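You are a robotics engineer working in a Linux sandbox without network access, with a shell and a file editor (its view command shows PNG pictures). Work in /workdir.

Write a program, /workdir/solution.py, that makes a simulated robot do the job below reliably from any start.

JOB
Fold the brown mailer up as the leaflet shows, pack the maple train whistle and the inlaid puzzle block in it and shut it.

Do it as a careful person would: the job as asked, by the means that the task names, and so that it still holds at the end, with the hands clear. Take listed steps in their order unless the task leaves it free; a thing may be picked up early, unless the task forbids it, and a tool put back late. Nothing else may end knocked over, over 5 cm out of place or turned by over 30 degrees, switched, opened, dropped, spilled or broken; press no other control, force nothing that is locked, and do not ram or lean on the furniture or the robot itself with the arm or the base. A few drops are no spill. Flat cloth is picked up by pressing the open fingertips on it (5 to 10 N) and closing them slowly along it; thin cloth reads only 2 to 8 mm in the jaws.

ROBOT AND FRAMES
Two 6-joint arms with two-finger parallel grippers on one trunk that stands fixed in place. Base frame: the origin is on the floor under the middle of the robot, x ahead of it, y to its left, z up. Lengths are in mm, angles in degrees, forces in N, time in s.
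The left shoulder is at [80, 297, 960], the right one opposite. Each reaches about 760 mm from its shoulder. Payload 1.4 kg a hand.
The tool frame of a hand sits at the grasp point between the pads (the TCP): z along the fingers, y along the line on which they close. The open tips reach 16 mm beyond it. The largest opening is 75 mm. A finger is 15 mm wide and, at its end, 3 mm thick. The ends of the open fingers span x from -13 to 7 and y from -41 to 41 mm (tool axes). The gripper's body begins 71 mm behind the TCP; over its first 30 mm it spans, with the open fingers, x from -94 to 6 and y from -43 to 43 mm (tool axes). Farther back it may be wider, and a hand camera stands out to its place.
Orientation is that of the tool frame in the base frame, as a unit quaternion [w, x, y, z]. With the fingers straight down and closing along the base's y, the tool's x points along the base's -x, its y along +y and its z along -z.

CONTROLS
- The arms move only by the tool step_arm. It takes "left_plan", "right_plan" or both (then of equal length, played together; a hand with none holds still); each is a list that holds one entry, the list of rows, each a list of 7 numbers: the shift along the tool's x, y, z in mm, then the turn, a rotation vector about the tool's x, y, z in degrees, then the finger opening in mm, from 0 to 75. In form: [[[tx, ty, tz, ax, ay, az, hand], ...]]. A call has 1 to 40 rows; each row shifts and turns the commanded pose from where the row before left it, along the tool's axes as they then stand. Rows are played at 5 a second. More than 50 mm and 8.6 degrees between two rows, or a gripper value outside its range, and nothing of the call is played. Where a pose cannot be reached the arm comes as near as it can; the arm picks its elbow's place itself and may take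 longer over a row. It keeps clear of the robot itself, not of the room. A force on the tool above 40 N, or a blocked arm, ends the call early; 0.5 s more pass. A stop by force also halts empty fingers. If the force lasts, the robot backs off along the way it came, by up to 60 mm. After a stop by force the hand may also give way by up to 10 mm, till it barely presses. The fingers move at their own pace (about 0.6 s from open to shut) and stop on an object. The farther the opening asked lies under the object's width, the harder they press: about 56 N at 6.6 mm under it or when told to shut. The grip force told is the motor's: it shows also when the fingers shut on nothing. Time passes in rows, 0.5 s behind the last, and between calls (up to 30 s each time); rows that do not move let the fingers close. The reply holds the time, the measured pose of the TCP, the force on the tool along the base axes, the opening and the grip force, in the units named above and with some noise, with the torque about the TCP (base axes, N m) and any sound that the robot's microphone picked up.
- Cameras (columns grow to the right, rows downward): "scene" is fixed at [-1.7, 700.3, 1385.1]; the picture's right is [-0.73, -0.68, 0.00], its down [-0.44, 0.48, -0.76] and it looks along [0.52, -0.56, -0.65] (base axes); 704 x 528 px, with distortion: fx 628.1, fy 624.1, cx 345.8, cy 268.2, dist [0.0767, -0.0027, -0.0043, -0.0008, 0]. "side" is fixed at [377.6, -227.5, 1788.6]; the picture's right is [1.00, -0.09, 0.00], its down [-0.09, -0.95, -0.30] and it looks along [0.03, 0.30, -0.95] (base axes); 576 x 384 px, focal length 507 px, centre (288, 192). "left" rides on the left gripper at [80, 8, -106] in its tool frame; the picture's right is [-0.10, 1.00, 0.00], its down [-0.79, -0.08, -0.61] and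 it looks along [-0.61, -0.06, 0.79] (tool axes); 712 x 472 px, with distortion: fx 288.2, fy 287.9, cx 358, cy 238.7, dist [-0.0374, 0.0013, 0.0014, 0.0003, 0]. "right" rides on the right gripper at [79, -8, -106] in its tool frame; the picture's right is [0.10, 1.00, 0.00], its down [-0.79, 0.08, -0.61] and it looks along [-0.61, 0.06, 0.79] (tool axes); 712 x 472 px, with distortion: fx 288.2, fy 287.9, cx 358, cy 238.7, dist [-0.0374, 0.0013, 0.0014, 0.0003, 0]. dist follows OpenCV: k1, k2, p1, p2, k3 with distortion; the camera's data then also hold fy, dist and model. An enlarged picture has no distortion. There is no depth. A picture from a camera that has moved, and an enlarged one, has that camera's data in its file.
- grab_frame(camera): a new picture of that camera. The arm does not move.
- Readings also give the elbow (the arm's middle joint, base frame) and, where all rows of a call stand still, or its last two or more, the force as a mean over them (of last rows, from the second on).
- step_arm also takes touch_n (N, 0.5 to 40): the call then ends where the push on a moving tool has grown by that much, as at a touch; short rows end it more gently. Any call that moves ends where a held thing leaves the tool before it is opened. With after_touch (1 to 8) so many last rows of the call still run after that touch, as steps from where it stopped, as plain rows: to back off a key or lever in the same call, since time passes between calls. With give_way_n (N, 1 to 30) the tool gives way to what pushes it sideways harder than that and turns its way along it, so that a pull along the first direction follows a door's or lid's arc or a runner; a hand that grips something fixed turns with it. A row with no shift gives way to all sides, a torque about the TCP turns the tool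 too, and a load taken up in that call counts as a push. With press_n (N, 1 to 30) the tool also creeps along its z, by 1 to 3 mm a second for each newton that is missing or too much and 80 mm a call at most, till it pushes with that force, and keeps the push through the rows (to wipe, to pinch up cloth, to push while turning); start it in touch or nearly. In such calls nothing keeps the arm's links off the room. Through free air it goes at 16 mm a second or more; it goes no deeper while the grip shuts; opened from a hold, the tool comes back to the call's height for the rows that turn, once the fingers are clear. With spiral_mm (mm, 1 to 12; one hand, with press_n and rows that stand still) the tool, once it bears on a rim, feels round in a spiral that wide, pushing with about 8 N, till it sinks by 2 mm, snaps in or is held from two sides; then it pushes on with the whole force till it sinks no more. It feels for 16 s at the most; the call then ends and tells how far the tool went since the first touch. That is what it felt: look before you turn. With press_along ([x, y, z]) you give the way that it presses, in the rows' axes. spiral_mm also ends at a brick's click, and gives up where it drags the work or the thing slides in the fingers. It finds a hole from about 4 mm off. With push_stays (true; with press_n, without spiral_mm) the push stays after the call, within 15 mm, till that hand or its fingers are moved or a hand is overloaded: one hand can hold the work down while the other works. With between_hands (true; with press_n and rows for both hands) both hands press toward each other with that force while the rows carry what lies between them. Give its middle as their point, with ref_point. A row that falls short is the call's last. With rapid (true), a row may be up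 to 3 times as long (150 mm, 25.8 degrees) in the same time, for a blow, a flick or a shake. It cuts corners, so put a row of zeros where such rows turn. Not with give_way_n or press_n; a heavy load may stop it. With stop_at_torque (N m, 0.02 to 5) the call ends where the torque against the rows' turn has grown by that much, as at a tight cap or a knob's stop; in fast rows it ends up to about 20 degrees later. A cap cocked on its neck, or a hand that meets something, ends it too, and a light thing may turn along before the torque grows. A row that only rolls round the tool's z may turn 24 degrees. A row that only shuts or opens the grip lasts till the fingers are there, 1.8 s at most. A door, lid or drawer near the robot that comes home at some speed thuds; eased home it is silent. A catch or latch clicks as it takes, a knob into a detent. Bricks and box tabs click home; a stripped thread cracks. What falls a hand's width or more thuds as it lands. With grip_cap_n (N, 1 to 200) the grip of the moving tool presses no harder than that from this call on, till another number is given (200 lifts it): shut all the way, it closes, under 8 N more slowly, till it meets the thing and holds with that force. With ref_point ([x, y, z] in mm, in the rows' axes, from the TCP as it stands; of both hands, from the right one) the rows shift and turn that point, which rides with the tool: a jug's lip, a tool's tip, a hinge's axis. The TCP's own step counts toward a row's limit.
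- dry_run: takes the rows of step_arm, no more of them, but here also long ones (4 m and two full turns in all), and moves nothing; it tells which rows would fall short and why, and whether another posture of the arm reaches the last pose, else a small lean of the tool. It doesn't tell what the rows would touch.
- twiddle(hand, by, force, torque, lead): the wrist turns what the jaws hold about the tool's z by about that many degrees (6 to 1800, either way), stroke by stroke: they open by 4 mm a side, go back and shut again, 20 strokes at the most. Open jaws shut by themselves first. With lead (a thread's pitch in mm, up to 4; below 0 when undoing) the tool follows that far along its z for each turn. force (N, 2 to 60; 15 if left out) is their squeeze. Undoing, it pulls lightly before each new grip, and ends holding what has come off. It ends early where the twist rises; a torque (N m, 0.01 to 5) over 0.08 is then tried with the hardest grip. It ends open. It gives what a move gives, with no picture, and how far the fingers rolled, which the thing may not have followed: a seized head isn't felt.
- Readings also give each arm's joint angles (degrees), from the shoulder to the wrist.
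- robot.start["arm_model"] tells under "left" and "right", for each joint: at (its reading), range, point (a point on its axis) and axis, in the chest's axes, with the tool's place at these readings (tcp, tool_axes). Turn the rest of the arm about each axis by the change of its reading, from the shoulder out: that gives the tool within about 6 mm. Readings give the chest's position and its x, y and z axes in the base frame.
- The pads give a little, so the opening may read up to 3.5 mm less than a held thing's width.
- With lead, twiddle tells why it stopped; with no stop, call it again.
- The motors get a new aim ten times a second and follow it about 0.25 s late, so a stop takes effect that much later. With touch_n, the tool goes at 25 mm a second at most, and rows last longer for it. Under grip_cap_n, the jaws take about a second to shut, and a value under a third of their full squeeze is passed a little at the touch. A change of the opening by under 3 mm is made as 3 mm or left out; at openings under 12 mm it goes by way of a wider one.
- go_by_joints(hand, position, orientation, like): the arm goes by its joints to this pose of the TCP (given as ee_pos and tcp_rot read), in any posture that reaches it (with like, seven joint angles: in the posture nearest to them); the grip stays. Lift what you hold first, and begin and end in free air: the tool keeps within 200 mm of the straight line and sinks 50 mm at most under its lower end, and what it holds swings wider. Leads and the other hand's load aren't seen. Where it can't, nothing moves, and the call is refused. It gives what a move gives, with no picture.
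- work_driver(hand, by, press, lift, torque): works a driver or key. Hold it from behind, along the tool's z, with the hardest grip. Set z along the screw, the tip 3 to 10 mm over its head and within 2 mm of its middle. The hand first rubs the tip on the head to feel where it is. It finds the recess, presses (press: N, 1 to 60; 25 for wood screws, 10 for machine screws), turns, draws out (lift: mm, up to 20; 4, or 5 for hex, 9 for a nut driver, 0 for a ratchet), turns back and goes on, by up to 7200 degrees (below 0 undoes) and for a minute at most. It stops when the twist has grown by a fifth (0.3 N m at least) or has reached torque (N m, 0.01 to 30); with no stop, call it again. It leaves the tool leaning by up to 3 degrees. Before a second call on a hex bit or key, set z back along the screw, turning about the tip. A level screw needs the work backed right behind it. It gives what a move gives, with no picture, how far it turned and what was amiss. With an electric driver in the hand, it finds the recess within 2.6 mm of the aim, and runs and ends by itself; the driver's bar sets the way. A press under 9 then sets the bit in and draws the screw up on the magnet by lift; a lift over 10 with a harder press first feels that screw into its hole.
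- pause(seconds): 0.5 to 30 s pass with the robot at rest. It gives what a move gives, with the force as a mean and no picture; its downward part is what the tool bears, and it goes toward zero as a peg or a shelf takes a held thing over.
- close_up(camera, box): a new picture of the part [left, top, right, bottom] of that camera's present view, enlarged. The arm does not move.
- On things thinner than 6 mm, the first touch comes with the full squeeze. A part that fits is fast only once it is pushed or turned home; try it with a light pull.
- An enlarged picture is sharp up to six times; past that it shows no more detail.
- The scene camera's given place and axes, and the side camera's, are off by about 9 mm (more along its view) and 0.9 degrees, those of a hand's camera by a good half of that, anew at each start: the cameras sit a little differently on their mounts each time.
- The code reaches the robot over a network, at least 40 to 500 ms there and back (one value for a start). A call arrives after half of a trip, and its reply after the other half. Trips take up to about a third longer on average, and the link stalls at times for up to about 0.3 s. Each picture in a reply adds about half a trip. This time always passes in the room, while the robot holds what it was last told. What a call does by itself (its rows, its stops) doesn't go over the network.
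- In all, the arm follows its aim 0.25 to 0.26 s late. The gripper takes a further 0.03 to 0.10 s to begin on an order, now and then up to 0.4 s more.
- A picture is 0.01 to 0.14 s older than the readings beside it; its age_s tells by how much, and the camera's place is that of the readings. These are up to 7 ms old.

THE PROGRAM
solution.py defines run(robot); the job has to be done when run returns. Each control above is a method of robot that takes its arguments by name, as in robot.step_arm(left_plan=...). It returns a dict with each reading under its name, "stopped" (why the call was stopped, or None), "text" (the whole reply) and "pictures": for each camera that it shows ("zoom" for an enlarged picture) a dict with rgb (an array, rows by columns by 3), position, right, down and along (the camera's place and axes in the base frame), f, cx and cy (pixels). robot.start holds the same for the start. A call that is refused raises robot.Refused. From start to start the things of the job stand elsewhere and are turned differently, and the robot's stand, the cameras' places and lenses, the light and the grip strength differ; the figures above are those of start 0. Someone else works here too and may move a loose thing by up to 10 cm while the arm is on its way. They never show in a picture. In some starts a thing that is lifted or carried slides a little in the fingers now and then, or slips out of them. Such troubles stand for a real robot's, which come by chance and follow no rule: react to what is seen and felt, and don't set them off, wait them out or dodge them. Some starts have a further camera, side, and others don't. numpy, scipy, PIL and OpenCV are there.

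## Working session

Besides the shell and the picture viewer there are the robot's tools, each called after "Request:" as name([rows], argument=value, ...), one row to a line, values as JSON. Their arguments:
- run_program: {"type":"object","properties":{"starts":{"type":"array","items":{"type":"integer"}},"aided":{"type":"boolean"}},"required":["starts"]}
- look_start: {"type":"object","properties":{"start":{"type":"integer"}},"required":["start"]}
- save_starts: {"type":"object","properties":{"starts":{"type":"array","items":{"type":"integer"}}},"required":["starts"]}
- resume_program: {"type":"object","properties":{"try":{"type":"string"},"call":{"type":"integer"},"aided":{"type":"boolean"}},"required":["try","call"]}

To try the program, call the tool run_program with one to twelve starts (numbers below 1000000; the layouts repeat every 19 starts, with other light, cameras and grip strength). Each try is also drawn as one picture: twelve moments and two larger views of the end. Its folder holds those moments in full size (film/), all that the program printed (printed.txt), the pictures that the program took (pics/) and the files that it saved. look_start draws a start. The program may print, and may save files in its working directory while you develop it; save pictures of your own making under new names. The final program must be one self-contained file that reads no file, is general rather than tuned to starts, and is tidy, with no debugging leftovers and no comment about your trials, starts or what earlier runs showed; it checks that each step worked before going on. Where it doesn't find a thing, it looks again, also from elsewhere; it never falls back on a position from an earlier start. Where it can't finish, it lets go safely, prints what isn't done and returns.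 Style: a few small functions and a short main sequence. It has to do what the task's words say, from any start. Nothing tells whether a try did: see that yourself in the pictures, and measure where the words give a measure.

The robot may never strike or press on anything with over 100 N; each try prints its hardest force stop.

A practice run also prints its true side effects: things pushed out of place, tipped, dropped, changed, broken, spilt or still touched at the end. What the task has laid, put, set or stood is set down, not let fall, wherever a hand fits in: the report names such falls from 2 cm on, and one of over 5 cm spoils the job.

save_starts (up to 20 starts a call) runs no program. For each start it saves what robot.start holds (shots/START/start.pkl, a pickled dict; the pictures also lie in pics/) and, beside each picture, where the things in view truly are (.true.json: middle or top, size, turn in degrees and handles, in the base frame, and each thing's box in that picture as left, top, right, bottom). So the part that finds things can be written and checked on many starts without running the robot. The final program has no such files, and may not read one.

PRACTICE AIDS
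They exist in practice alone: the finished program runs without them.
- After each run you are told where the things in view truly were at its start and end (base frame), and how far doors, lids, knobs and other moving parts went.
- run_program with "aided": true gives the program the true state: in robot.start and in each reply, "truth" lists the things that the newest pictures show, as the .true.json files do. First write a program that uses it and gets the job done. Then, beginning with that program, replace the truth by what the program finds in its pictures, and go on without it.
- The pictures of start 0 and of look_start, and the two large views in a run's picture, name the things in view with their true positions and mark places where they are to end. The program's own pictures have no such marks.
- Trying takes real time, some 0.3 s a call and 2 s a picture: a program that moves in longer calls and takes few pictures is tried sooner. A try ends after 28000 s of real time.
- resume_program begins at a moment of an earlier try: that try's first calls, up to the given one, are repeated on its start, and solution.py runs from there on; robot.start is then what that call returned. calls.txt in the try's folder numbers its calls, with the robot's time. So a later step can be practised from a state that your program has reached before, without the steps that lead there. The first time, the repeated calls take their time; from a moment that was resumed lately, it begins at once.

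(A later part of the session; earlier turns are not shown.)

View /workdir/my/m.png

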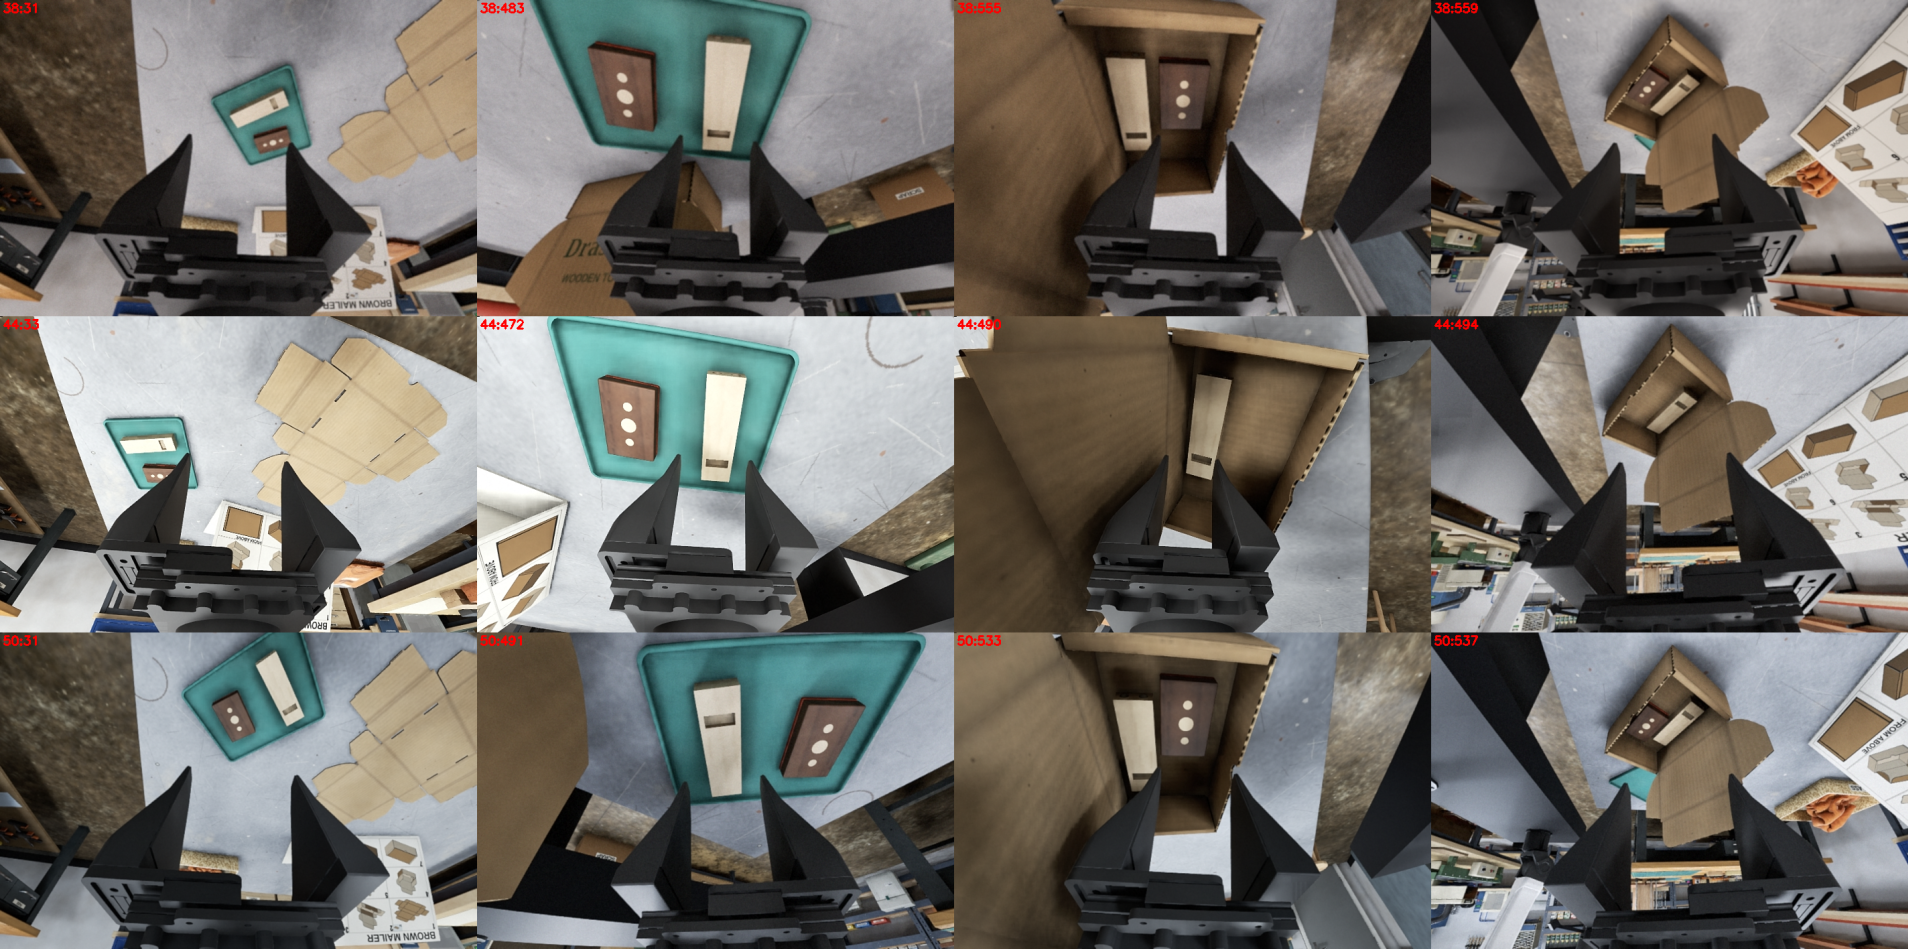

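```bash
cd /workdir; for r in runs/062*; do echo -n "${r#runs/062_start}: "; awk '/MARK ears/{p=1} /MARK open/{p=0} p' $r/log.txt | grep -i "click\|MARK\|^rim\|lean\|\] out\|\] shut l.* r\[\|\] shut r.* l\[" | sed -E 's/.*(click).*/CLICK/; s/^MARK (side|squeezed) (.).*/\1\2/; s/^MARK ([a-z]+).*/\1/; s/^rim .*/rim/; s/.*lean ([0-9]+).*/\1/; s/.*\] out.*LT=([0-9]+).*RT=([0-9]+).*/out L\1 R\2/; s/.*\] out.*([LR]T=[0-9]+).*/out \1/; s/.*\] out.*/out/; s/.*shut [lr]\[ *[-0-9.]+ +[-0-9.]+ +([-0-9.]+).*/z\1/' | tr '\n' ' '; echo; done; grep -h -i "click" runs/062_start38/log.txt | cut -c1-200; grep -h "MARK open" runs/062*/log.txt | cut -c1-150
```

```text
38: ears z9.1 squeezedl 0 4 8 12 CLICK 16 out LT=78 sidel z8.6 squeezedr 0 4 8 out L78 R76 sider turned rim rim CLICK 
41: ears z11.4 squeezedl 0 4 8 CLICK 12 out LT=79 sidel z16.4 squeezedr 0 4 8 out L79 R76 sider turned rim rim CLICK 
43: 
44: ears z10.4 squeezedl 0 4 8 12 CLICK 16 out LT=81 sidel z21.1 squeezedr 0 4 8 CLICK 12 out L81 R78 sider turned rim rim 
45: ears z11.5 squeezedl 0 4 8 CLICK 12 out LT=77 sidel z17. squeezedr 0 4 8 CLICK 12 out L77 R77 sider turned rim rim 
46: ears z5.2 squeezedl 0 4 8 12 16 20 24 out LT=50 z20. squeezedl 0 out LT=23 z18.4 squeezedl 0 4 8 12 16 20 24 out 
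48: ears z12.2 squeezedl 0 4 8 12 CLICK 16 out LT=79 sidel z14.3 squeezedr 0 4 8 12 out L80 R74 sider turned rim rim CLICK 
50: ears z13.9 squeezedl 0 4 8 12 CLICK 16 out LT=77 sidel z12.6 squeezedr 0 4 8 out L77 R75 sider turned rim rim CLICK 
51: ears z9.3 squeezedl 0 4 8 12 CLICK 16 out LT=78 sidel z17.1 squeezedr 0 4 out L78 R75 sider turned rim rim CLICK 
53: ears z13.5 squeezedl 0 4 8 CLICK 12 out LT=78 sidel z12.8 squeezedr 0 4 8 12 out L78 R76 sider turned rim rim CLICK 
55: ears z11.7 squeezedl 0 4 8 CLICK 12 out LT=79 sidel z12.6 squeezedr 0 4 8 12 out L79 R76 sider turned rim rim CLICK 
56: ears z10.8 squeezedl 0 4 8 12 CLICK 16 out LT=78 sidel z16.2 squeezedr 0 4 8 CLICK 12 out L78 R77 sider turned rim rim 
   >> 334 heard: click, click
   >> 462 heard: click, click
MARK open 477 t=1624  | [385.  57. -25.] z741 t0 03:58
MARK open 434 t=1439  | [385.  77. -29.] z742 t0 03:57
MARK open 466 t=1438  | [374.  63. -30.] z741 t0 03:57
MARK open 542 t=1700  | [385.  66. -30.] z741 t0 03:59
MARK open 489 t=1586  | [387.  67. -29.] z741 t0 03:59
MARK open 487 t=1685  | [377.  85. -29.] z741 t0 03:59
MARK open 517 t=1934  | [379.  72. -28.] z741 t0 04:02
MARK open 516 t=1717  | [377.  63. -30.] z741 t0 03:59
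MARK open 547 t=1771  | [378.  68. -29.] z741 t0 04:00
MARK open 477 t=1500  | [379.  68. -28.] z741 t0 03:58
```

```bash
cd /workdir; wc -l src/*.py; cat src/a_geometry.py src/b_arm.py
```

```text
  102 src/a_geometry.py
   75 src/b_arm.py
  125 src/c_mailer.py
  308 src/d_vision.py
  168 src/e_rig.py
  299 src/f_moves.py
  165 src/g_walls.py
  221 src/h_sides.py
   77 src/i_pack.py
  157 src/j_lid.py
   16 src/m_main.py
 1713 total
"""Fold a roll-end mailer (FEFCO 0427), pack a whistle and a puzzle block in it and shut it.

Lengths are in mm, angles in degrees, forces in N; a pose is a 4 x 4 matrix. The mailer's own frame
lies on the table under the middle of its floor, x toward the lid and y to the left.
"""
import re
from contextlib import contextmanager, suppress
from copy import deepcopy
from dataclasses import dataclass, replace
from functools import cache, cached_property

import cv2
import numpy as np
from scipy.ndimage import gaussian_filter1d, map_coordinates
from scipy.spatial.distance import cdist
from scipy.spatial.transform import Rotation

X, Y, Z = np.eye(3)
TABLE = 740.0


class Unfinished(Exception):
    """A step that could not be made to work."""


class Astray(Exception):
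    """Things are not as a motion was planned for; it is broken off, to be planned anew."""


# ---------------------------------------------------------------- geometry

def vec(*values):
    return np.array(values, float)


def unit(v):
    return v / np.linalg.norm(v, axis=-1, keepdims=True)


def dot(a, b):
    return (a * b).sum(-1)


def turn(axis, angle):
    return Rotation.from_rotvec(np.multiply.outer(angle, axis), degrees=True).as_matrix()


def pose(position=(0, 0, 0), rotation=np.eye(3)):
    matrix = np.zeros(np.broadcast_shapes(np.shape(position)[:-1], rotation.shape[:-2]) + (4, 4))
    matrix[..., :3, :3], matrix[..., :3, 3], matrix[..., 3, 3] = rotation, position, 1
    return matrix


def inverse(matrix):
    return pose(-matrix[:3, :3].T @ matrix[:3, 3], matrix[:3, :3].T)


def apply(matrix, points):
    shift = matrix[..., :3, 3] if np.ndim(points) == 1 else matrix[..., None, :3, 3]
    return np.asarray(points, float) @ matrix[..., :3, :3].swapaxes(-1, -2) + shift


def on_table(place):
    """The pose for a place on the table: x, y and heading."""
    return pose(np.multiply(place, (1, 1, 0)) + TABLE * Z, turn(Z, np.asarray(place)[..., 2]))


def from_twist(twist):
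    return pose(twist[..., :3], turn(twist[..., 3:], 1))


def to_twist(matrix):
    return np.concatenate([matrix[..., :3, 3], Rotation.from_matrix(matrix[..., :3, :3]).as_rotvec(degrees=True)], -1)


def axes_from(z, x):
    y = unit(np.cross(z, x))
    return np.stack([np.cross(y, unit(z)), y, unit(z)], -1)


def aim(heading, pitch, roll=0):
    """Tool axes with the fingers toward a heading, pitched below level; unrolled, they close sideways."""
    return turn(Z, heading) @ turn(Y, pitch - 90) @ np.diag([-1.0, 1, -1]) @ turn(Z, roll)


def cos_sin(angle):
    return np.cos(np.radians(angle)), np.sin(np.radians(angle))


def between(a, b, angle):
    """The direction at an angle from one direction toward another, square to it."""
    cos, sin = cos_sin(np.expand_dims(angle, -1))
    return cos * a + sin * b


def grid(*ranges):
    """All combinations of some values, as one flat array for each range."""
    return [values.ravel() for values in np.meshgrid(*ranges, indexing="ij")]


def wrapped(angle, period=360):
    return (angle + period / 2) % period - period / 2
# ---------------------------------------------------------------- arm kinematics

LEFT, RIGHT = 1, -1
HAND = {LEFT: "left", RIGHT: "right"}
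UPPER_ARM, FOREARM, ELBOW_BEND, WRIST_LINK = 264.0, 252.2, 13.77, 74.0
WRIST = vec(-44, 0, -166.3)                      # the wrist's centre in the tool frame
JOINT_LOW, JOINT_HIGH = vec(-147, -87, 30, -87, 3, -117), vec(172, 117, 174, 87, 177, 117)
STIFFNESS = vec(80, 80, 80, 12, 12, 12)          # N m / rad
FRICTION_LAG = vec(0.17, 0.58, 0.2, 0.15, 0.3, 0.3)
DROOP = vec(0, -0.6, 0, 0, 0, 0)                 # what the commands must make up for the arm's weight
SAG = vec(0, 0.14, 0, 0.3, 0.7, 0.5) / 100       # hidden bend for each mm of the gripper's lever
FINGERTIP = vec(5, 0, 15.5)
PLATFORM_FRONT, PLATFORM_TOP = 162.0, 872.0     # the plate that the arms stand on


def shoulder(side):
    return vec(60, 300 * side, 960)


def linkage(side, joints):
    """A point on each joint's axis, these axes, and the tool's pose, for one set of angles or many."""
    swing, upper, elbow, pitch, yaw, roll = np.moveaxis(joints, -1, 0)
    forward, hand = between(X, Y, -side * swing), upper + elbow + pitch
    across = np.cross(Z, forward)
    root = shoulder(side) + 20 * forward
    middle = root + UPPER_ARM * between(Z, forward, upper)
    bend = middle + FOREARM * between(Z, forward, upper + elbow - ELBOW_BEND)
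    wrist = bend + WRIST_LINK * between(Z, forward, hand)
    fingers = between(between(Z, forward, hand), across, side * (yaw - 90))
    tool = axes_from(fingers, between(Z, forward, hand + 90)) @ turn(Z, -side * roll)
    points = np.broadcast_arrays(shoulder(side), root, middle, bend, wrist, wrist)
    axes = np.broadcast_arrays(-side * Z, across, across, across, side * between(Z, forward, hand - 90), -side * fingers)
    return np.stack(points, -2), np.stack(axes, -2), pose(wrist - tool @ WRIST, tool)


def solve_joints(side, tool):
    """Joint angles for a tool pose; out of reach, the elbow's angle comes out below its limit."""
    wrist = apply(tool, WRIST) - shoulder(side)
    heading = np.degrees(np.arctan2(wrist[..., 1], wrist[..., 0]))
    forward, thumb, fingers = between(X, Y, heading), tool[..., :3, 0], tool[..., :3, 2]
    hand = (np.degrees(np.arctan2(dot(fingers, forward), fingers[..., 2])) + 45) % 360 - 45
    rise, run = cos_sin(hand)
    out, up = dot(wrist, forward) - 20 - WRIST_LINK * run, wrist[..., 2] - WRIST_LINK * rise
    stretch = (out ** 2 + up ** 2 - UPPER_ARM ** 2 - FOREARM ** 2) / (2 * UPPER_ARM * FOREARM)
    elbow = np.arccos(np.clip(stretch, -1, 1))
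    upper = np.degrees(np.arctan2(out, up) - np.arctan2(FOREARM * np.sin(elbow), UPPER_ARM + FOREARM * np.cos(elbow)))
    elbow = np.degrees(elbow) + ELBOW_BEND
    yaw = np.degrees(np.arcsin(np.clip(dot(fingers, np.cross(Z, forward)), -1, 1)))
    unrolled = between(Z, forward, hand + 90)
    roll = np.degrees(np.arctan2(dot(np.cross(unrolled, thumb), fingers), dot(unrolled, thumb)))
    return np.stack([-side * heading, upper, elbow, hand - upper - elbow, 90 + side * yaw, -side * roll], -1)


def joint_torques(side, joints, force, point):
    """Torques (N mm) with which the joints exert a force at a point given in the tool frame."""
    points, axes, tool = linkage(side, joints)
    return np.cross(axes, apply(tool, point)[..., None, :] - points) @ force


def sag(side, joints):
    return SAG * joint_torques(side, joints, -Z, (-40, 0, -100))


def true_pose(side, joints, errors):
    """Where the tool is at these readings; errors are six joint offsets and a shift."""
    return pose(errors[..., 6:9]) @ linkage(side, joints + errors[..., :6] + sag(side, joints))[2]


def readings_for(side, tool, errors):
    joints = solve_joints(side, pose(-errors[6:9]) @ tool) - errors[:6]
    return joints - sag(side, joints)


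def joint_margin(joints):
    return np.minimum(joints - JOINT_LOW, JOINT_HIGH - joints).min(-1)
```

```bash
cd /workdir; cat src/c_mailer.py src/d_vision.py
```

```text
# ---------------------------------------------------------------- the mailer's shape

BOARD = 3.0
CREASE_RANGE = {"front": (-1, 125), "back": (-1, 125), "lid": (-60, 92), "tuck": (-30, 130), "outer": (-1, 95),
                "inner": (-2, 90), "ear": (-30, 135), "wing": (-30, 176)}


@dataclass
class Panel:
    parent: str
    hinge: np.ndarray      # a point on the crease, in the flat blank
    axis: np.ndarray
    corners: np.ndarray    # convex outline in the flat blank, counter-clockwise


def make_panels():
    def panel(parent, hinge, axis, corners):
        hull = cv2.convexHull(np.float32(corners))[:, 0]
        return Panel(parent, vec(*hinge, BOARD / 2), axis, hull.astype(float))

    def mirrored(corners, sx, sy):
        return [(sx * x, sy * y) for x, y in corners]

    def wide(corners):
        return corners + mirrored(corners, 1, -1)

    def long(corners, side):
        return mirrored(corners, 1, side) + mirrored(corners, -1, side)

    ear = [(62, 95), (116, 95), (114, 125.5), (100, 150.3), (66, 150.3), (62, 147)]
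    wing = [(121.5, 88), (227, 88), (209.5, 137.5), (170.5, 137.5), (154, 129.5), (141, 121), (132, 113),
            (126, 105), (122.3, 96)]
    panels = {
        "floor": panel("", (0, 0), X, wide([(59, 98.2), (-59, 98.2)])),
        "front": panel("floor", (-59, 0), Y, wide([(-59, 95.7), (-118.3, 95.7)])),
        "back": panel("floor", (59, 0), -Y, wide([(59, 95.7), (118.5, 95.7)])),
        "lid": panel("back", (118.3, 0), -Y, wide([(118.5, 88), (233.7, 88)])),
        "tuck": panel("lid", (233.7, 0), -Y, wide([(233.7, 82.7), (264, 82.7), (276, 80), (284, 71), (286.5, 60)])),
    }
    for side, name in HAND.items():
        for part, parent, crease, corners in (
                ("outer", "floor", 98.2, long([(60.6, 98.2), (60.6, 157.5)], side)),
                ("rim", f"{name} outer", 157.3, long([(56.6, 157.5), (56.6, 164)], side)),
                ("inner", f"{name} rim", 164, long([(56.3, 164), (53.6, 222)], side)),
                ("front ear", "front", 95, mirrored(ear, -1, side)),
                ("back ear", "back", 95, mirrored(ear, 1, side)),
                ("wing", "lid", 87.7, mirrored(wing, 1, side))):
            panels[f"{name} {part}"] = panel(parent, (0, side * crease), side * X, corners)
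    return panels


PANELS = make_panels()
FOLDED_BY = {name: name.replace("rim", "inner") for name in list(PANELS)[1:]}     # both creases of a rim bend alike
HINGES = list(dict.fromkeys(FOLDED_BY.values()))


def crease_turn(name, angles):
    fold = turn(PANELS[name].axis, angles[FOLDED_BY[name]])
    return pose(PANELS[name].hinge - fold @ PANELS[name].hinge, fold)


def panel_pose(name, angles):
    """The pose that takes a panel from the flat blank to where it is when the creases are at these angles."""
    return np.eye(4) if name == "floor" else panel_pose(PANELS[name].parent, angles) @ crease_turn(name, angles)


def panel_poses(place, angles):
    poses = {"floor": place}
    for name in FOLDED_BY:
        poses[name] = poses[PANELS[name].parent] @ crease_turn(name, angles)
    return poses


@cache
def carried_by(crease):
    """For each panel, whether it turns with the one that is joined on at this crease."""
    return sum((carried_by(name) for name in PANELS if PANELS[name].parent == crease), np.isin(list(PANELS), crease))


def hanging_on(hinges):
    return np.any([carried_by(name) & (hinge in hinges) for name, hinge in FOLDED_BY.items()], 0)


def edge_normals(corners):
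    edges = np.roll(corners, -1, 0) - corners
    return unit(np.column_stack([edges[:, 1], -edges[:, 0]]))


NORMALS = {name: edge_normals(panel.corners) for name, panel in PANELS.items()}


def outside_by(name, points):
    """How far points of the flat blank's plane lie outside a panel (below zero: inside)."""
    return (points[..., :2] @ NORMALS[name].T - (PANELS[name].corners * NORMALS[name]).sum(1)).max(-1)


def outline_samples(spacing=4.0):
    """Points along all panels' borders: (panel's number, point, outward normal, number of the crease it lies on or 0)."""
    samples = []
    for number, (name, panel) in enumerate(PANELS.items()):
        for start, end, normal in zip(panel.corners, np.roll(panel.corners, -1, 0), NORMALS[name]):
            count = max(1, int(np.linalg.norm(end - start) / spacing))
            for point in start + np.outer((np.arange(count) + 0.5) / count, end - start):
                joined = [k for k, other in enumerate(PANELS) if outside_by(other, point + normal) < 0.3 and other != name]
                tab = name.endswith("inner") and abs(point[1]) > 221 and 19 < abs(point[0]) < 43
                point = point + (3 * tab + 1.1 * bool(joined)) * normal
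                if not (name == "front" and point[0] < -118 and abs(point[1]) < 12):
                    samples.append((number, (*point, 0), (*normal, 0), max(number, *joined) if joined else 0))
    for x in np.r_[-41:-20:spacing, 21:42:spacing]:
        for y, inward in ((89.7, 1), (94.6, -1), (-89.7, -1), (-94.6, 1)):
            samples.append((0, (x, y, 0), (0, inward, 0), 0))
    return [np.array(column) for column in zip(*samples)]


SAMPLE_PANEL, SAMPLE_POINT, SAMPLE_NORMAL, SAMPLE_CREASE = outline_samples()
CORNER_POINT = np.array([(*corner, BOARD / 2, 1) for panel in PANELS.values() for corner in panel.corners])
CORNER_PANEL = np.repeat(np.arange(len(PANELS)), [len(panel.corners) for panel in PANELS.values()])
FIRST_CORNER = np.searchsorted(CORNER_PANEL, np.arange(len(PANELS)))
NEXT_CORNER = np.concatenate([np.roll(each, -1) for each in np.split(np.arange(len(CORNER_PANEL)), FIRST_CORNER[1:])])


def mailer_points(place, angles):
    """The outline's points in the base frame."""
    poses = np.array(list(panel_poses(place, angles).values()))[SAMPLE_PANEL]
    return dot(poses[:, :3, :3], SAMPLE_POINT[:, None]) + poses[:, :3, 3]
# ---------------------------------------------------------------- pictures

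class Picture:
    """A camera's picture, with the arm's readings if the camera rides on a hand."""

    def __init__(self, camera, data, arm=None):
        self.camera, self.data, self.side = camera, data, arm and arm.side
        self.nominal = pose(data["position"], axes_from(vec(*data["along"]), vec(*data["right"])))
        if arm:
            self.joints, self.mount = arm.joints, inverse(arm.reading) @ self.nominal
        rgb = blurred(data["rgb"], 0.6)
        red, green, blue = rgb.transpose(2, 0, 1)
        self.size, self.bright, self.tan = vec(*red.shape[::-1]), rgb.max(2), red - blue + 0.15 * green
        dark = np.uint8((self.bright < 68) & (red - blue < 0.25 * red + 6))
        self.blocked = cv2.dilate(cv2.morphologyEx(dark, cv2.MORPH_OPEN, np.ones((7, 7))), np.ones((7, 7)))
        red, green, blue = np.log(blurred(rgb, 0.8) + 4).transpose(2, 0, 1)
        warmth, tint = red - blue, green - (red + blue) / 2
        grey = (abs(warmth + 0.05) < 0.2) & (abs(tint) < 0.05) & (self.bright > 110)
        self.warmth, self.tint = (each - np.median(np.r_[each[grey], 0]) for each in (warmth, tint))
        self.brown = np.clip(self.warmth / 0.16 - 0.6, 0, 1) * (self.tint > -0.03) * (self.tint < 0.2)

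    @cached_property
    def lines(self):
        """For each of eight directions, how clearly an edge runs square to it near each pixel."""
        down, right = np.gradient(blurred(np.log(np.maximum(self.tan, 0) + 25), 0.9))
        across = [abs(cos * right + sin * down) for cos, sin in zip(*np.float32(cos_sin(np.arange(8) * 22.5)))]
        return np.array([blurred(cv2.dilate(np.clip((across[k] - 1.5 * across[k - 4]) * 30 - 0.2, 0, 1), np.ones((3, 3))), 1.3)
                         for k in range(8)])

    def place(self, errors):
        held = true_pose(self.side, self.joints, errors) @ self.mount if self.side else self.nominal
        return held @ from_twist(errors[..., -12:-6]) @ from_twist(errors[..., -6:])

    def pixels(self, local):
        """Pixels of points given in the camera's frame."""
        depth = np.maximum(local[..., 2], 1e-3)
        x, y = local[..., 0] / depth, local[..., 1] / depth
        k1, k2, p1, p2, k3 = self.data.get("dist", [0] * 5)
        r2 = np.minimum(x * x + y * y, 4)
        gain = 1 + r2 * (k1 + r2 * (k2 + r2 * k3))
        x, y = x * gain + 2 * p1 * x * y + p2 * (r2 + 2 * x * x), y * gain + p1 * (r2 + 2 * y * y) + 2 * p2 * x * y
        return np.stack([self.data["cx"] + self.data["f"] * x,
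                         self.data["cy"] + self.data.get("fy", self.data["f"]) * y], -1)

    def block(self, centres, radii):
        """Leave out what lies behind some balls, given in the camera's frame."""
        for centre, radius, pixel in zip(centres, radii, self.pixels(centres)):
            if centre[2] > 2 * radius and (abs(centre[:2]) < 1.5 * centre[2]).all():
                cv2.circle(self.blocked, np.int32(pixel), int(self.data["f"] * radius / centre[2]), 1, -1)

    def at(self, image, pixels, *layer):
        columns, rows = np.moveaxis(np.clip(pixels + 0.5, 0, self.size - 1).astype(int), -1, 0)
        return image[(*layer, rows, columns)]

    def shows(self, pixels):
        return (abs(pixels - self.size / 2) < self.size / 2 - 3).all(-1) & (self.at(self.blocked, pixels) == 0)


def blurred(image, sigma):
    return cv2.GaussianBlur(np.float32(image), (0, 0), sigma)


@dataclass
class Outline:
    """Points on the borders of a thing's faces, as a camera would see them."""
    index: np.ndarray
    points: np.ndarray         # in the camera's frame
    pixels: np.ndarray
    normals: np.ndarray
    weights: np.ndarray        # zero where a point is hidden
    free: np.ndarray           # nothing of the thing itself lies behind the point

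    def seen(self):
        return Outline(*(values[self.weights > 0] for values in vars(self).values()))


def project(picture, index, points, outward, along, seen, free):
    pixels = picture.pixels(points)
    tangents = picture.pixels(points + along) - pixels
    normals = unit(tangents[..., ::-1] * (1, -1) + 1e-9)
    normals *= np.sign(dot(picture.pixels(points + outward) - pixels, normals))[..., None]
    weights = seen * (points[..., 2] > 30) * np.minimum(np.linalg.norm(tangents, axis=-1) * 1.5, 1)
    return Outline(index, points, pixels, normals, weights, free)


def mailer_outline(picture, camera, place, angles, without=(), every=1):
    """The mailer's outline in a picture; with a stack of places or of angles, a stack of outlines."""
    poses = np.stack(np.broadcast_arrays(*panel_poses(inverse(camera) @ place, angles).values()), -3)
    normals, origins = poses[..., :3, 2], poses[..., :3, 3]
    depths = dot(normals, origins) + BOARD / 2
    counted = ~hanging_on(without)
    index = np.flatnonzero(counted[SAMPLE_PANEL])[::every]
    panel, inner_face = poses[..., SAMPLE_PANEL[index], :3, :], depths[..., SAMPLE_PANEL[index]] < 0
    x, y, z, origin = np.moveaxis(panel, -1, 0)
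    middle = x * SAMPLE_POINT[index, :1] + y * SAMPLE_POINT[index, 1:2] + z * BOARD / 2 + origin
    outward = x * SAMPLE_NORMAL[index, :1] + y * SAMPLE_NORMAL[index, 1:2]
    points = middle + z * BOARD * (inner_face[..., None] - 0.5)
    folded = np.stack(np.broadcast_arrays(180, *map(angles.get, FOLDED_BY.values())), -1)[..., SAMPLE_CREASE[index]] > 40
    seen = (abs(dot(z, unit(points))) > 0.12) & folded & ((SAMPLE_CREASE[index] == 0) | ~inner_face)
    edge, spots = vec(PLATFORM_FRONT + 4, 0, PLATFORM_TOP) - camera[:3, 3], points @ camera[:3, :3].T
    seen &= (edge[0] * spots[..., 2] > edge[2] * spots[..., 0]) | (spots[..., 2] > edge[2])
    rays, corners = np.float32(points + outward), dot(poses[..., CORNER_PANEL, :3, :], CORNER_POINT[:, None])
    sides = np.cross(corners, corners[..., NEXT_CORNER, :]) * np.sign(depths[..., CORNER_PANEL, None])
    hit = np.logical_and.reduceat(rays @ np.float32(sides).swapaxes(-1, -2) > 0, FIRST_CORNER, -1) & counted
    hit &= SAMPLE_PANEL[index, None] != np.arange(len(PANELS))
    nearer = abs(rays @ normals.swapaxes(-1, -2)) > abs(depths[..., None, :])
    return project(picture, index, points, outward, np.cross(z, outward), seen & ~(hit & nearer).any(-1), ~hit.any(-1))


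def evidence(picture, outline):
    """How much the picture speaks for each point of the mailer's outline (below zero: against it)."""
    pixels, normals, free = outline.pixels, outline.normals, outline.free
    direction = np.round(np.arctan2(normals[..., 1], normals[..., 0]) * 8 / np.pi).astype(int) % 8
    inside, outside, far_inside, far_outside = (picture.at(picture.brown, pixels + step * normals) for step in (-2.5, 4, -7, 9))
    colours = np.where(free, inside - 0.3 - 0.7 * outside + 0.4 * (far_inside - far_outside - 1), inside + 0.5 * outside - 1.5)
    return outline.weights * picture.shows(pixels) * (picture.at(picture.lines, pixels, direction) - 0.35 + colours)


def edge_offsets(picture, outline, reaches):
    """For each outline point, how far along its normal the face ends, and whether it clearly does."""
    steps = np.arange(-reaches.max(initial=0) - 3, reaches.max(initial=0) + 3.1, 0.5)
    line = outline.pixels[:, None] + steps[:, None] * outline.normals[:, None]
    profile = map_coordinates(picture.tan, [line[..., 1], line[..., 0]], order=1, mode="nearest")
    drop = -2 * gaussian_filter1d(profile, 1.5, axis=1, order=1)
    drop = np.where(outline.free[:, None], drop, abs(drop)) * picture.shows(line) * (abs(steps) <= reaches[:, None])
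    best = np.clip((drop * np.exp(-0.5 * (steps / reaches[:, None]) ** 2)).argmax(1), 1, len(steps) - 2)
    before, peak, after = (drop[np.arange(len(best)), best + k] for k in (-1, 0, 1))
    offsets = steps[best] + 0.25 * np.clip((before - after) / (before - 2 * peak + after - 1e-9), -1, 1)
    return offsets, peak > 3


# ---------------------------------------------------------------- what is known from the pictures

EDGE_NOISE = 1.8                                 # pixels; generous, since neighbouring points err alike
SHAKE = vec(0.8, 0.8, 0.8, 0.15, 0.15, 0.15)     # what the model leaves unexplained in one picture
ARM_DOUBT = np.r_[0.5, 0.8, 0.8, 3, 1.3, 2.5, 15, 8, 5, 3.5, 3.5, 5, 0.4, 0.4, 0.4, SHAKE]
SCENE_DOUBT = np.r_[6, 6, 12, 0.6, 0.6, 0.6, SHAKE]


class Belief:
    """A Gaussian estimate of the arms' and cameras' errors, the mailer's place and its crease angles."""

    def __init__(self):
        doubts = {"left": ARM_DOUBT, "right": ARM_DOUBT, "scene": SCENE_DOUBT, "place": vec(15, 15, 2),
                  **{name: vec(0.05) for name in HINGES}}
        ends = np.cumsum([len(doubt) for doubt in doubts.values()])
        self.slots = {name: np.arange(end - len(doubts[name]), end) for name, end in zip(doubts, ends)}
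        self.mean = np.zeros(ends[-1])
        self.covariance = np.diag(np.concatenate(list(doubts.values())) ** 2)

    def __getitem__(self, name):
        values = self.mean[self.slots[name]]
        return values if len(values) > 1 else values[0]

    def __setitem__(self, name, value):
        self.mean[self.slots[name]] = value

    def doubt(self, name):
        return np.sqrt(np.diag(self.covariance)[self.slots[name]]).max()

    def reset(self, name, value, doubt):
        slots = self.slots[name][-np.size(value):]
        self.mean[slots] = value
        self.covariance[slots, :] = self.covariance[:, slots] = 0
        self.covariance[slots, slots] = np.square(doubt)

    def loosen(self, name, doubt):
        self.covariance[self.slots[name], self.slots[name]] += np.square(doubt)

    def expect(self, angles=(), doubt=15):
        """Take note of what a motion should have done; it may also have shifted the mailer."""
        self.loosen("place", (4, 4, 2))
        for name, angle in dict(angles).items():
            self.reset(name, angle, doubt)

    @contextmanager
    def supposing(self, changes):
        known = self.mean.copy()
        for name, value in changes.items():
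            self[name] = value
        yield
        self.mean = known

    @property
    def place(self):
        return on_table(self["place"])

    @property
    def angles(self):
        return {name: self[name] for name in HINGES}

    def camera(self, picture):
        return picture.place(self[picture.camera])

    def outline(self, picture, angles=(), **options):
        return mailer_outline(picture, self.camera(picture), self.place, {**self.angles, **dict(angles)}, **options)

    def slopes(self, picture, outline):
        """How far each outline point moves along its normal for a unit change of each unknown."""
        back, errors, local = inverse(self.camera(picture)), self[picture.camera], outline.points
        by_local = np.stack([dot(picture.pixels(local + 0.01 * axis) - outline.pixels, outline.normals) / 0.01
                             for axis in (X, Y, Z)], 1)

        def by_turning(frame, axis, centre):
            return np.radians(dot(np.cross(frame[:3, :3] @ axis, local - apply(frame, centre)), by_local))

        slopes = np.zeros((len(local), len(self.mean)))
        twists = to_twist(back @ picture.place(errors + 0.01 * np.eye(len(errors)))) / 0.01
        slopes[:, self.slots[picture.camera]] = -np.hstack([by_local, np.radians(np.cross(local, by_local))]) @ twists.T
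        slopes[:, self.slots["place"]] = np.column_stack([by_local @ back[:3, :2], by_turning(back @ self.place, Z, 0 * Z)])
        for name, panel in list(panel_poses(back @ self.place, self.angles).items())[1:]:
            moved = carried_by(name)[SAMPLE_PANEL[outline.index]]
            slopes[:, self.slots[FOLDED_BY[name]][0]] += moved * by_turning(panel, PANELS[name].axis, PANELS[name].hinge)
        return slopes

    def refine(self, pictures, prior, slack):
        """From a guess that is within some mm, fit the outline to the pictures' edges."""
        information = np.linalg.inv(prior.covariance)
        for share in (1, 0.6, 0.35, 0.2, 0.1, 0.05):
            parts = []
            for picture in pictures:
                outline = self.outline(picture).seen()
                reaches = np.minimum(2.5 + share * slack * picture.data["f"] / outline.points[:, 2], 40)
                offsets, clear = edge_offsets(picture, outline, reaches)
                parts.append((self.slopes(picture, outline), reaches, offsets, clear * outline.weights * (0.3 + 0.7 * outline.free)))
            slopes, reaches, offsets, clear = map(np.concatenate, zip(*parts))
            change = np.zeros_like(self.mean)
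            for narrowing in (2, 3, 4, 6):
                scales = np.maximum(0.6, reaches / narrowing)
                weights = clear / (1 + ((offsets - slopes @ change) / scales) ** 2) ** 2 / EDGE_NOISE ** 2
                total = information + slopes.T @ (slopes * weights[:, None])
                change = np.linalg.solve(total, slopes.T @ (weights * offsets) + information @ (prior.mean - self.mean))
            self.mean += change
            for hinge in HINGES:
                self[hinge] = np.clip(self[hinge], *CREASE_RANGE[hinge.split()[-1]])
        self.covariance = np.linalg.inv(total)

    def seek(self, pictures, reach, swing, step, without=()):
        """Try places all round the present one, and take the one that the pictures speak for most."""
        shifts = np.column_stack(grid(*[np.arange(-reach, reach + 1, step)] * 2, [0]))
        turns = np.arange(-swing, swing + 0.1, step / 3)
        scores = np.zeros((len(turns), len(shifts)))
        for picture in pictures:
            camera = self.camera(picture)
            for score, place in zip(scores, on_table(self["place"] + np.outer(turns, Z))):
                outline = mailer_outline(picture, camera, place, self.angles, without, every=step).seen()
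                moved = picture.pixels(np.float32(outline.points + (shifts @ camera[:3, :3])[:, None]))
                score += evidence(picture, replace(outline, pixels=moved)).sum(-1) * step
        scores -= np.hypot(np.linalg.norm(shifts, axis=1), 3 * turns[:, None]) * 0.2
        best_turn, best_shift = np.unravel_index(scores.argmax(), scores.shape)
        self["place"] += shifts[best_shift] + turns[best_turn] * Z

    def merit(self, pictures, angles=(), without=()):
        """The evidence for the whole outline, in which each patch of a picture counts only once."""
        total = 0
        for picture in pictures:
            outline = self.outline(picture, angles, without=without, every=2)
            patches = np.atleast_2d(np.clip(outline.pixels // 10, 0, 79).astype(int) @ (1, 80))
            patches += 6400 * np.arange(len(patches))[:, None]
            crowd = np.bincount(patches.ravel(), outline.weights.ravel())[patches]
            total += (evidence(picture, outline) / np.maximum(crowd, 1)).sum(-1)
        return total

    def scan(self, pictures, hinge, prior, span, step, without=()):
        """Try the angles of a crease, where an unexpected one has to be clearly better; gives the best one's score."""
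        angles = np.unique(np.clip(self[hinge] + np.arange(-span, span + 1, step), *CREASE_RANGE[hinge.split()[-1]]))
        scores = self.merit(pictures, {hinge: angles}, without) - prior.surprise(hinge, angles)
        self[hinge] = angles[scores.argmax()]
        return scores.max()

    def scan_pair(self, pictures, hinge, next_hinge, prior, without):
        """Try two creases together, since a panel between two others shows little of itself."""
        def score(angle):
            self[hinge] = angle
            return self.scan(pictures, next_hinge, prior, 180, 6, without) - prior.surprise(hinge, angle)

        score(max(np.arange(*CREASE_RANGE[hinge.split()[-1]], 4), key=score))

    def surprise(self, hinge, angle):
        return 1.5 * np.log1p(((angle - self[hinge]) / max(self.doubt(hinge), 3)) ** 2)

    def support(self, pictures, panels=np.ones(len(PANELS), bool)):
        """The evidence for some panels' outline, and how much of that outline is in view."""
        outlines = [self.outline(picture) for picture in pictures]
        return sum(np.array([evidence(picture, outline), outline.weights * picture.shows(outline.pixels)])
                   for picture, outline in zip(pictures, outlines)) @ panels[SAMPLE_PANEL]

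    def attempt(self, pictures, reach, swing, step):
        """A new estimate: the place first, then the creases from the floor outward, then all together."""
        guess = deepcopy(self)
        loose = [hinge for hinge in HINGES if self.doubt(hinge) > 1]
        doubtful = [hinge for hinge in loose if self.doubt(hinge) > 6]
        guess.seek(pictures, reach, swing, step, doubtful)
        for again in (False, True):
            prior = deepcopy(self)
            for count, hinge in enumerate(loose, 1):
                later = [other for other in loose[count:] if other in doubtful and not again]
                next_hinge = hinge.replace("outer", "inner").replace("lid", "tuck")
                if hinge in doubtful and next_hinge in later:
                    later.remove(next_hinge)
                    guess.scan_pair(pictures, hinge, next_hinge, self, later)
                guess.scan(pictures, hinge, self, 180 if hinge in doubtful else 16, 2, later)
            for name in ("place", *loose):
                prior.loosen(name, np.maximum(abs(guess[name] - self[name]) - 2 * self.doubt(name), 0))
            guess.refine(pictures, prior, 8)
            found, seen = guess.support(pictures, np.transpose([hanging_on([hinge]) for hinge in HINGES]))
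            doubtful = loose = [hinge for hinge, poor in zip(HINGES, found < 0.3 * seen - 2) if hinge in doubtful or poor and hinge in loose]
        return guess, *guess.support(pictures)
```

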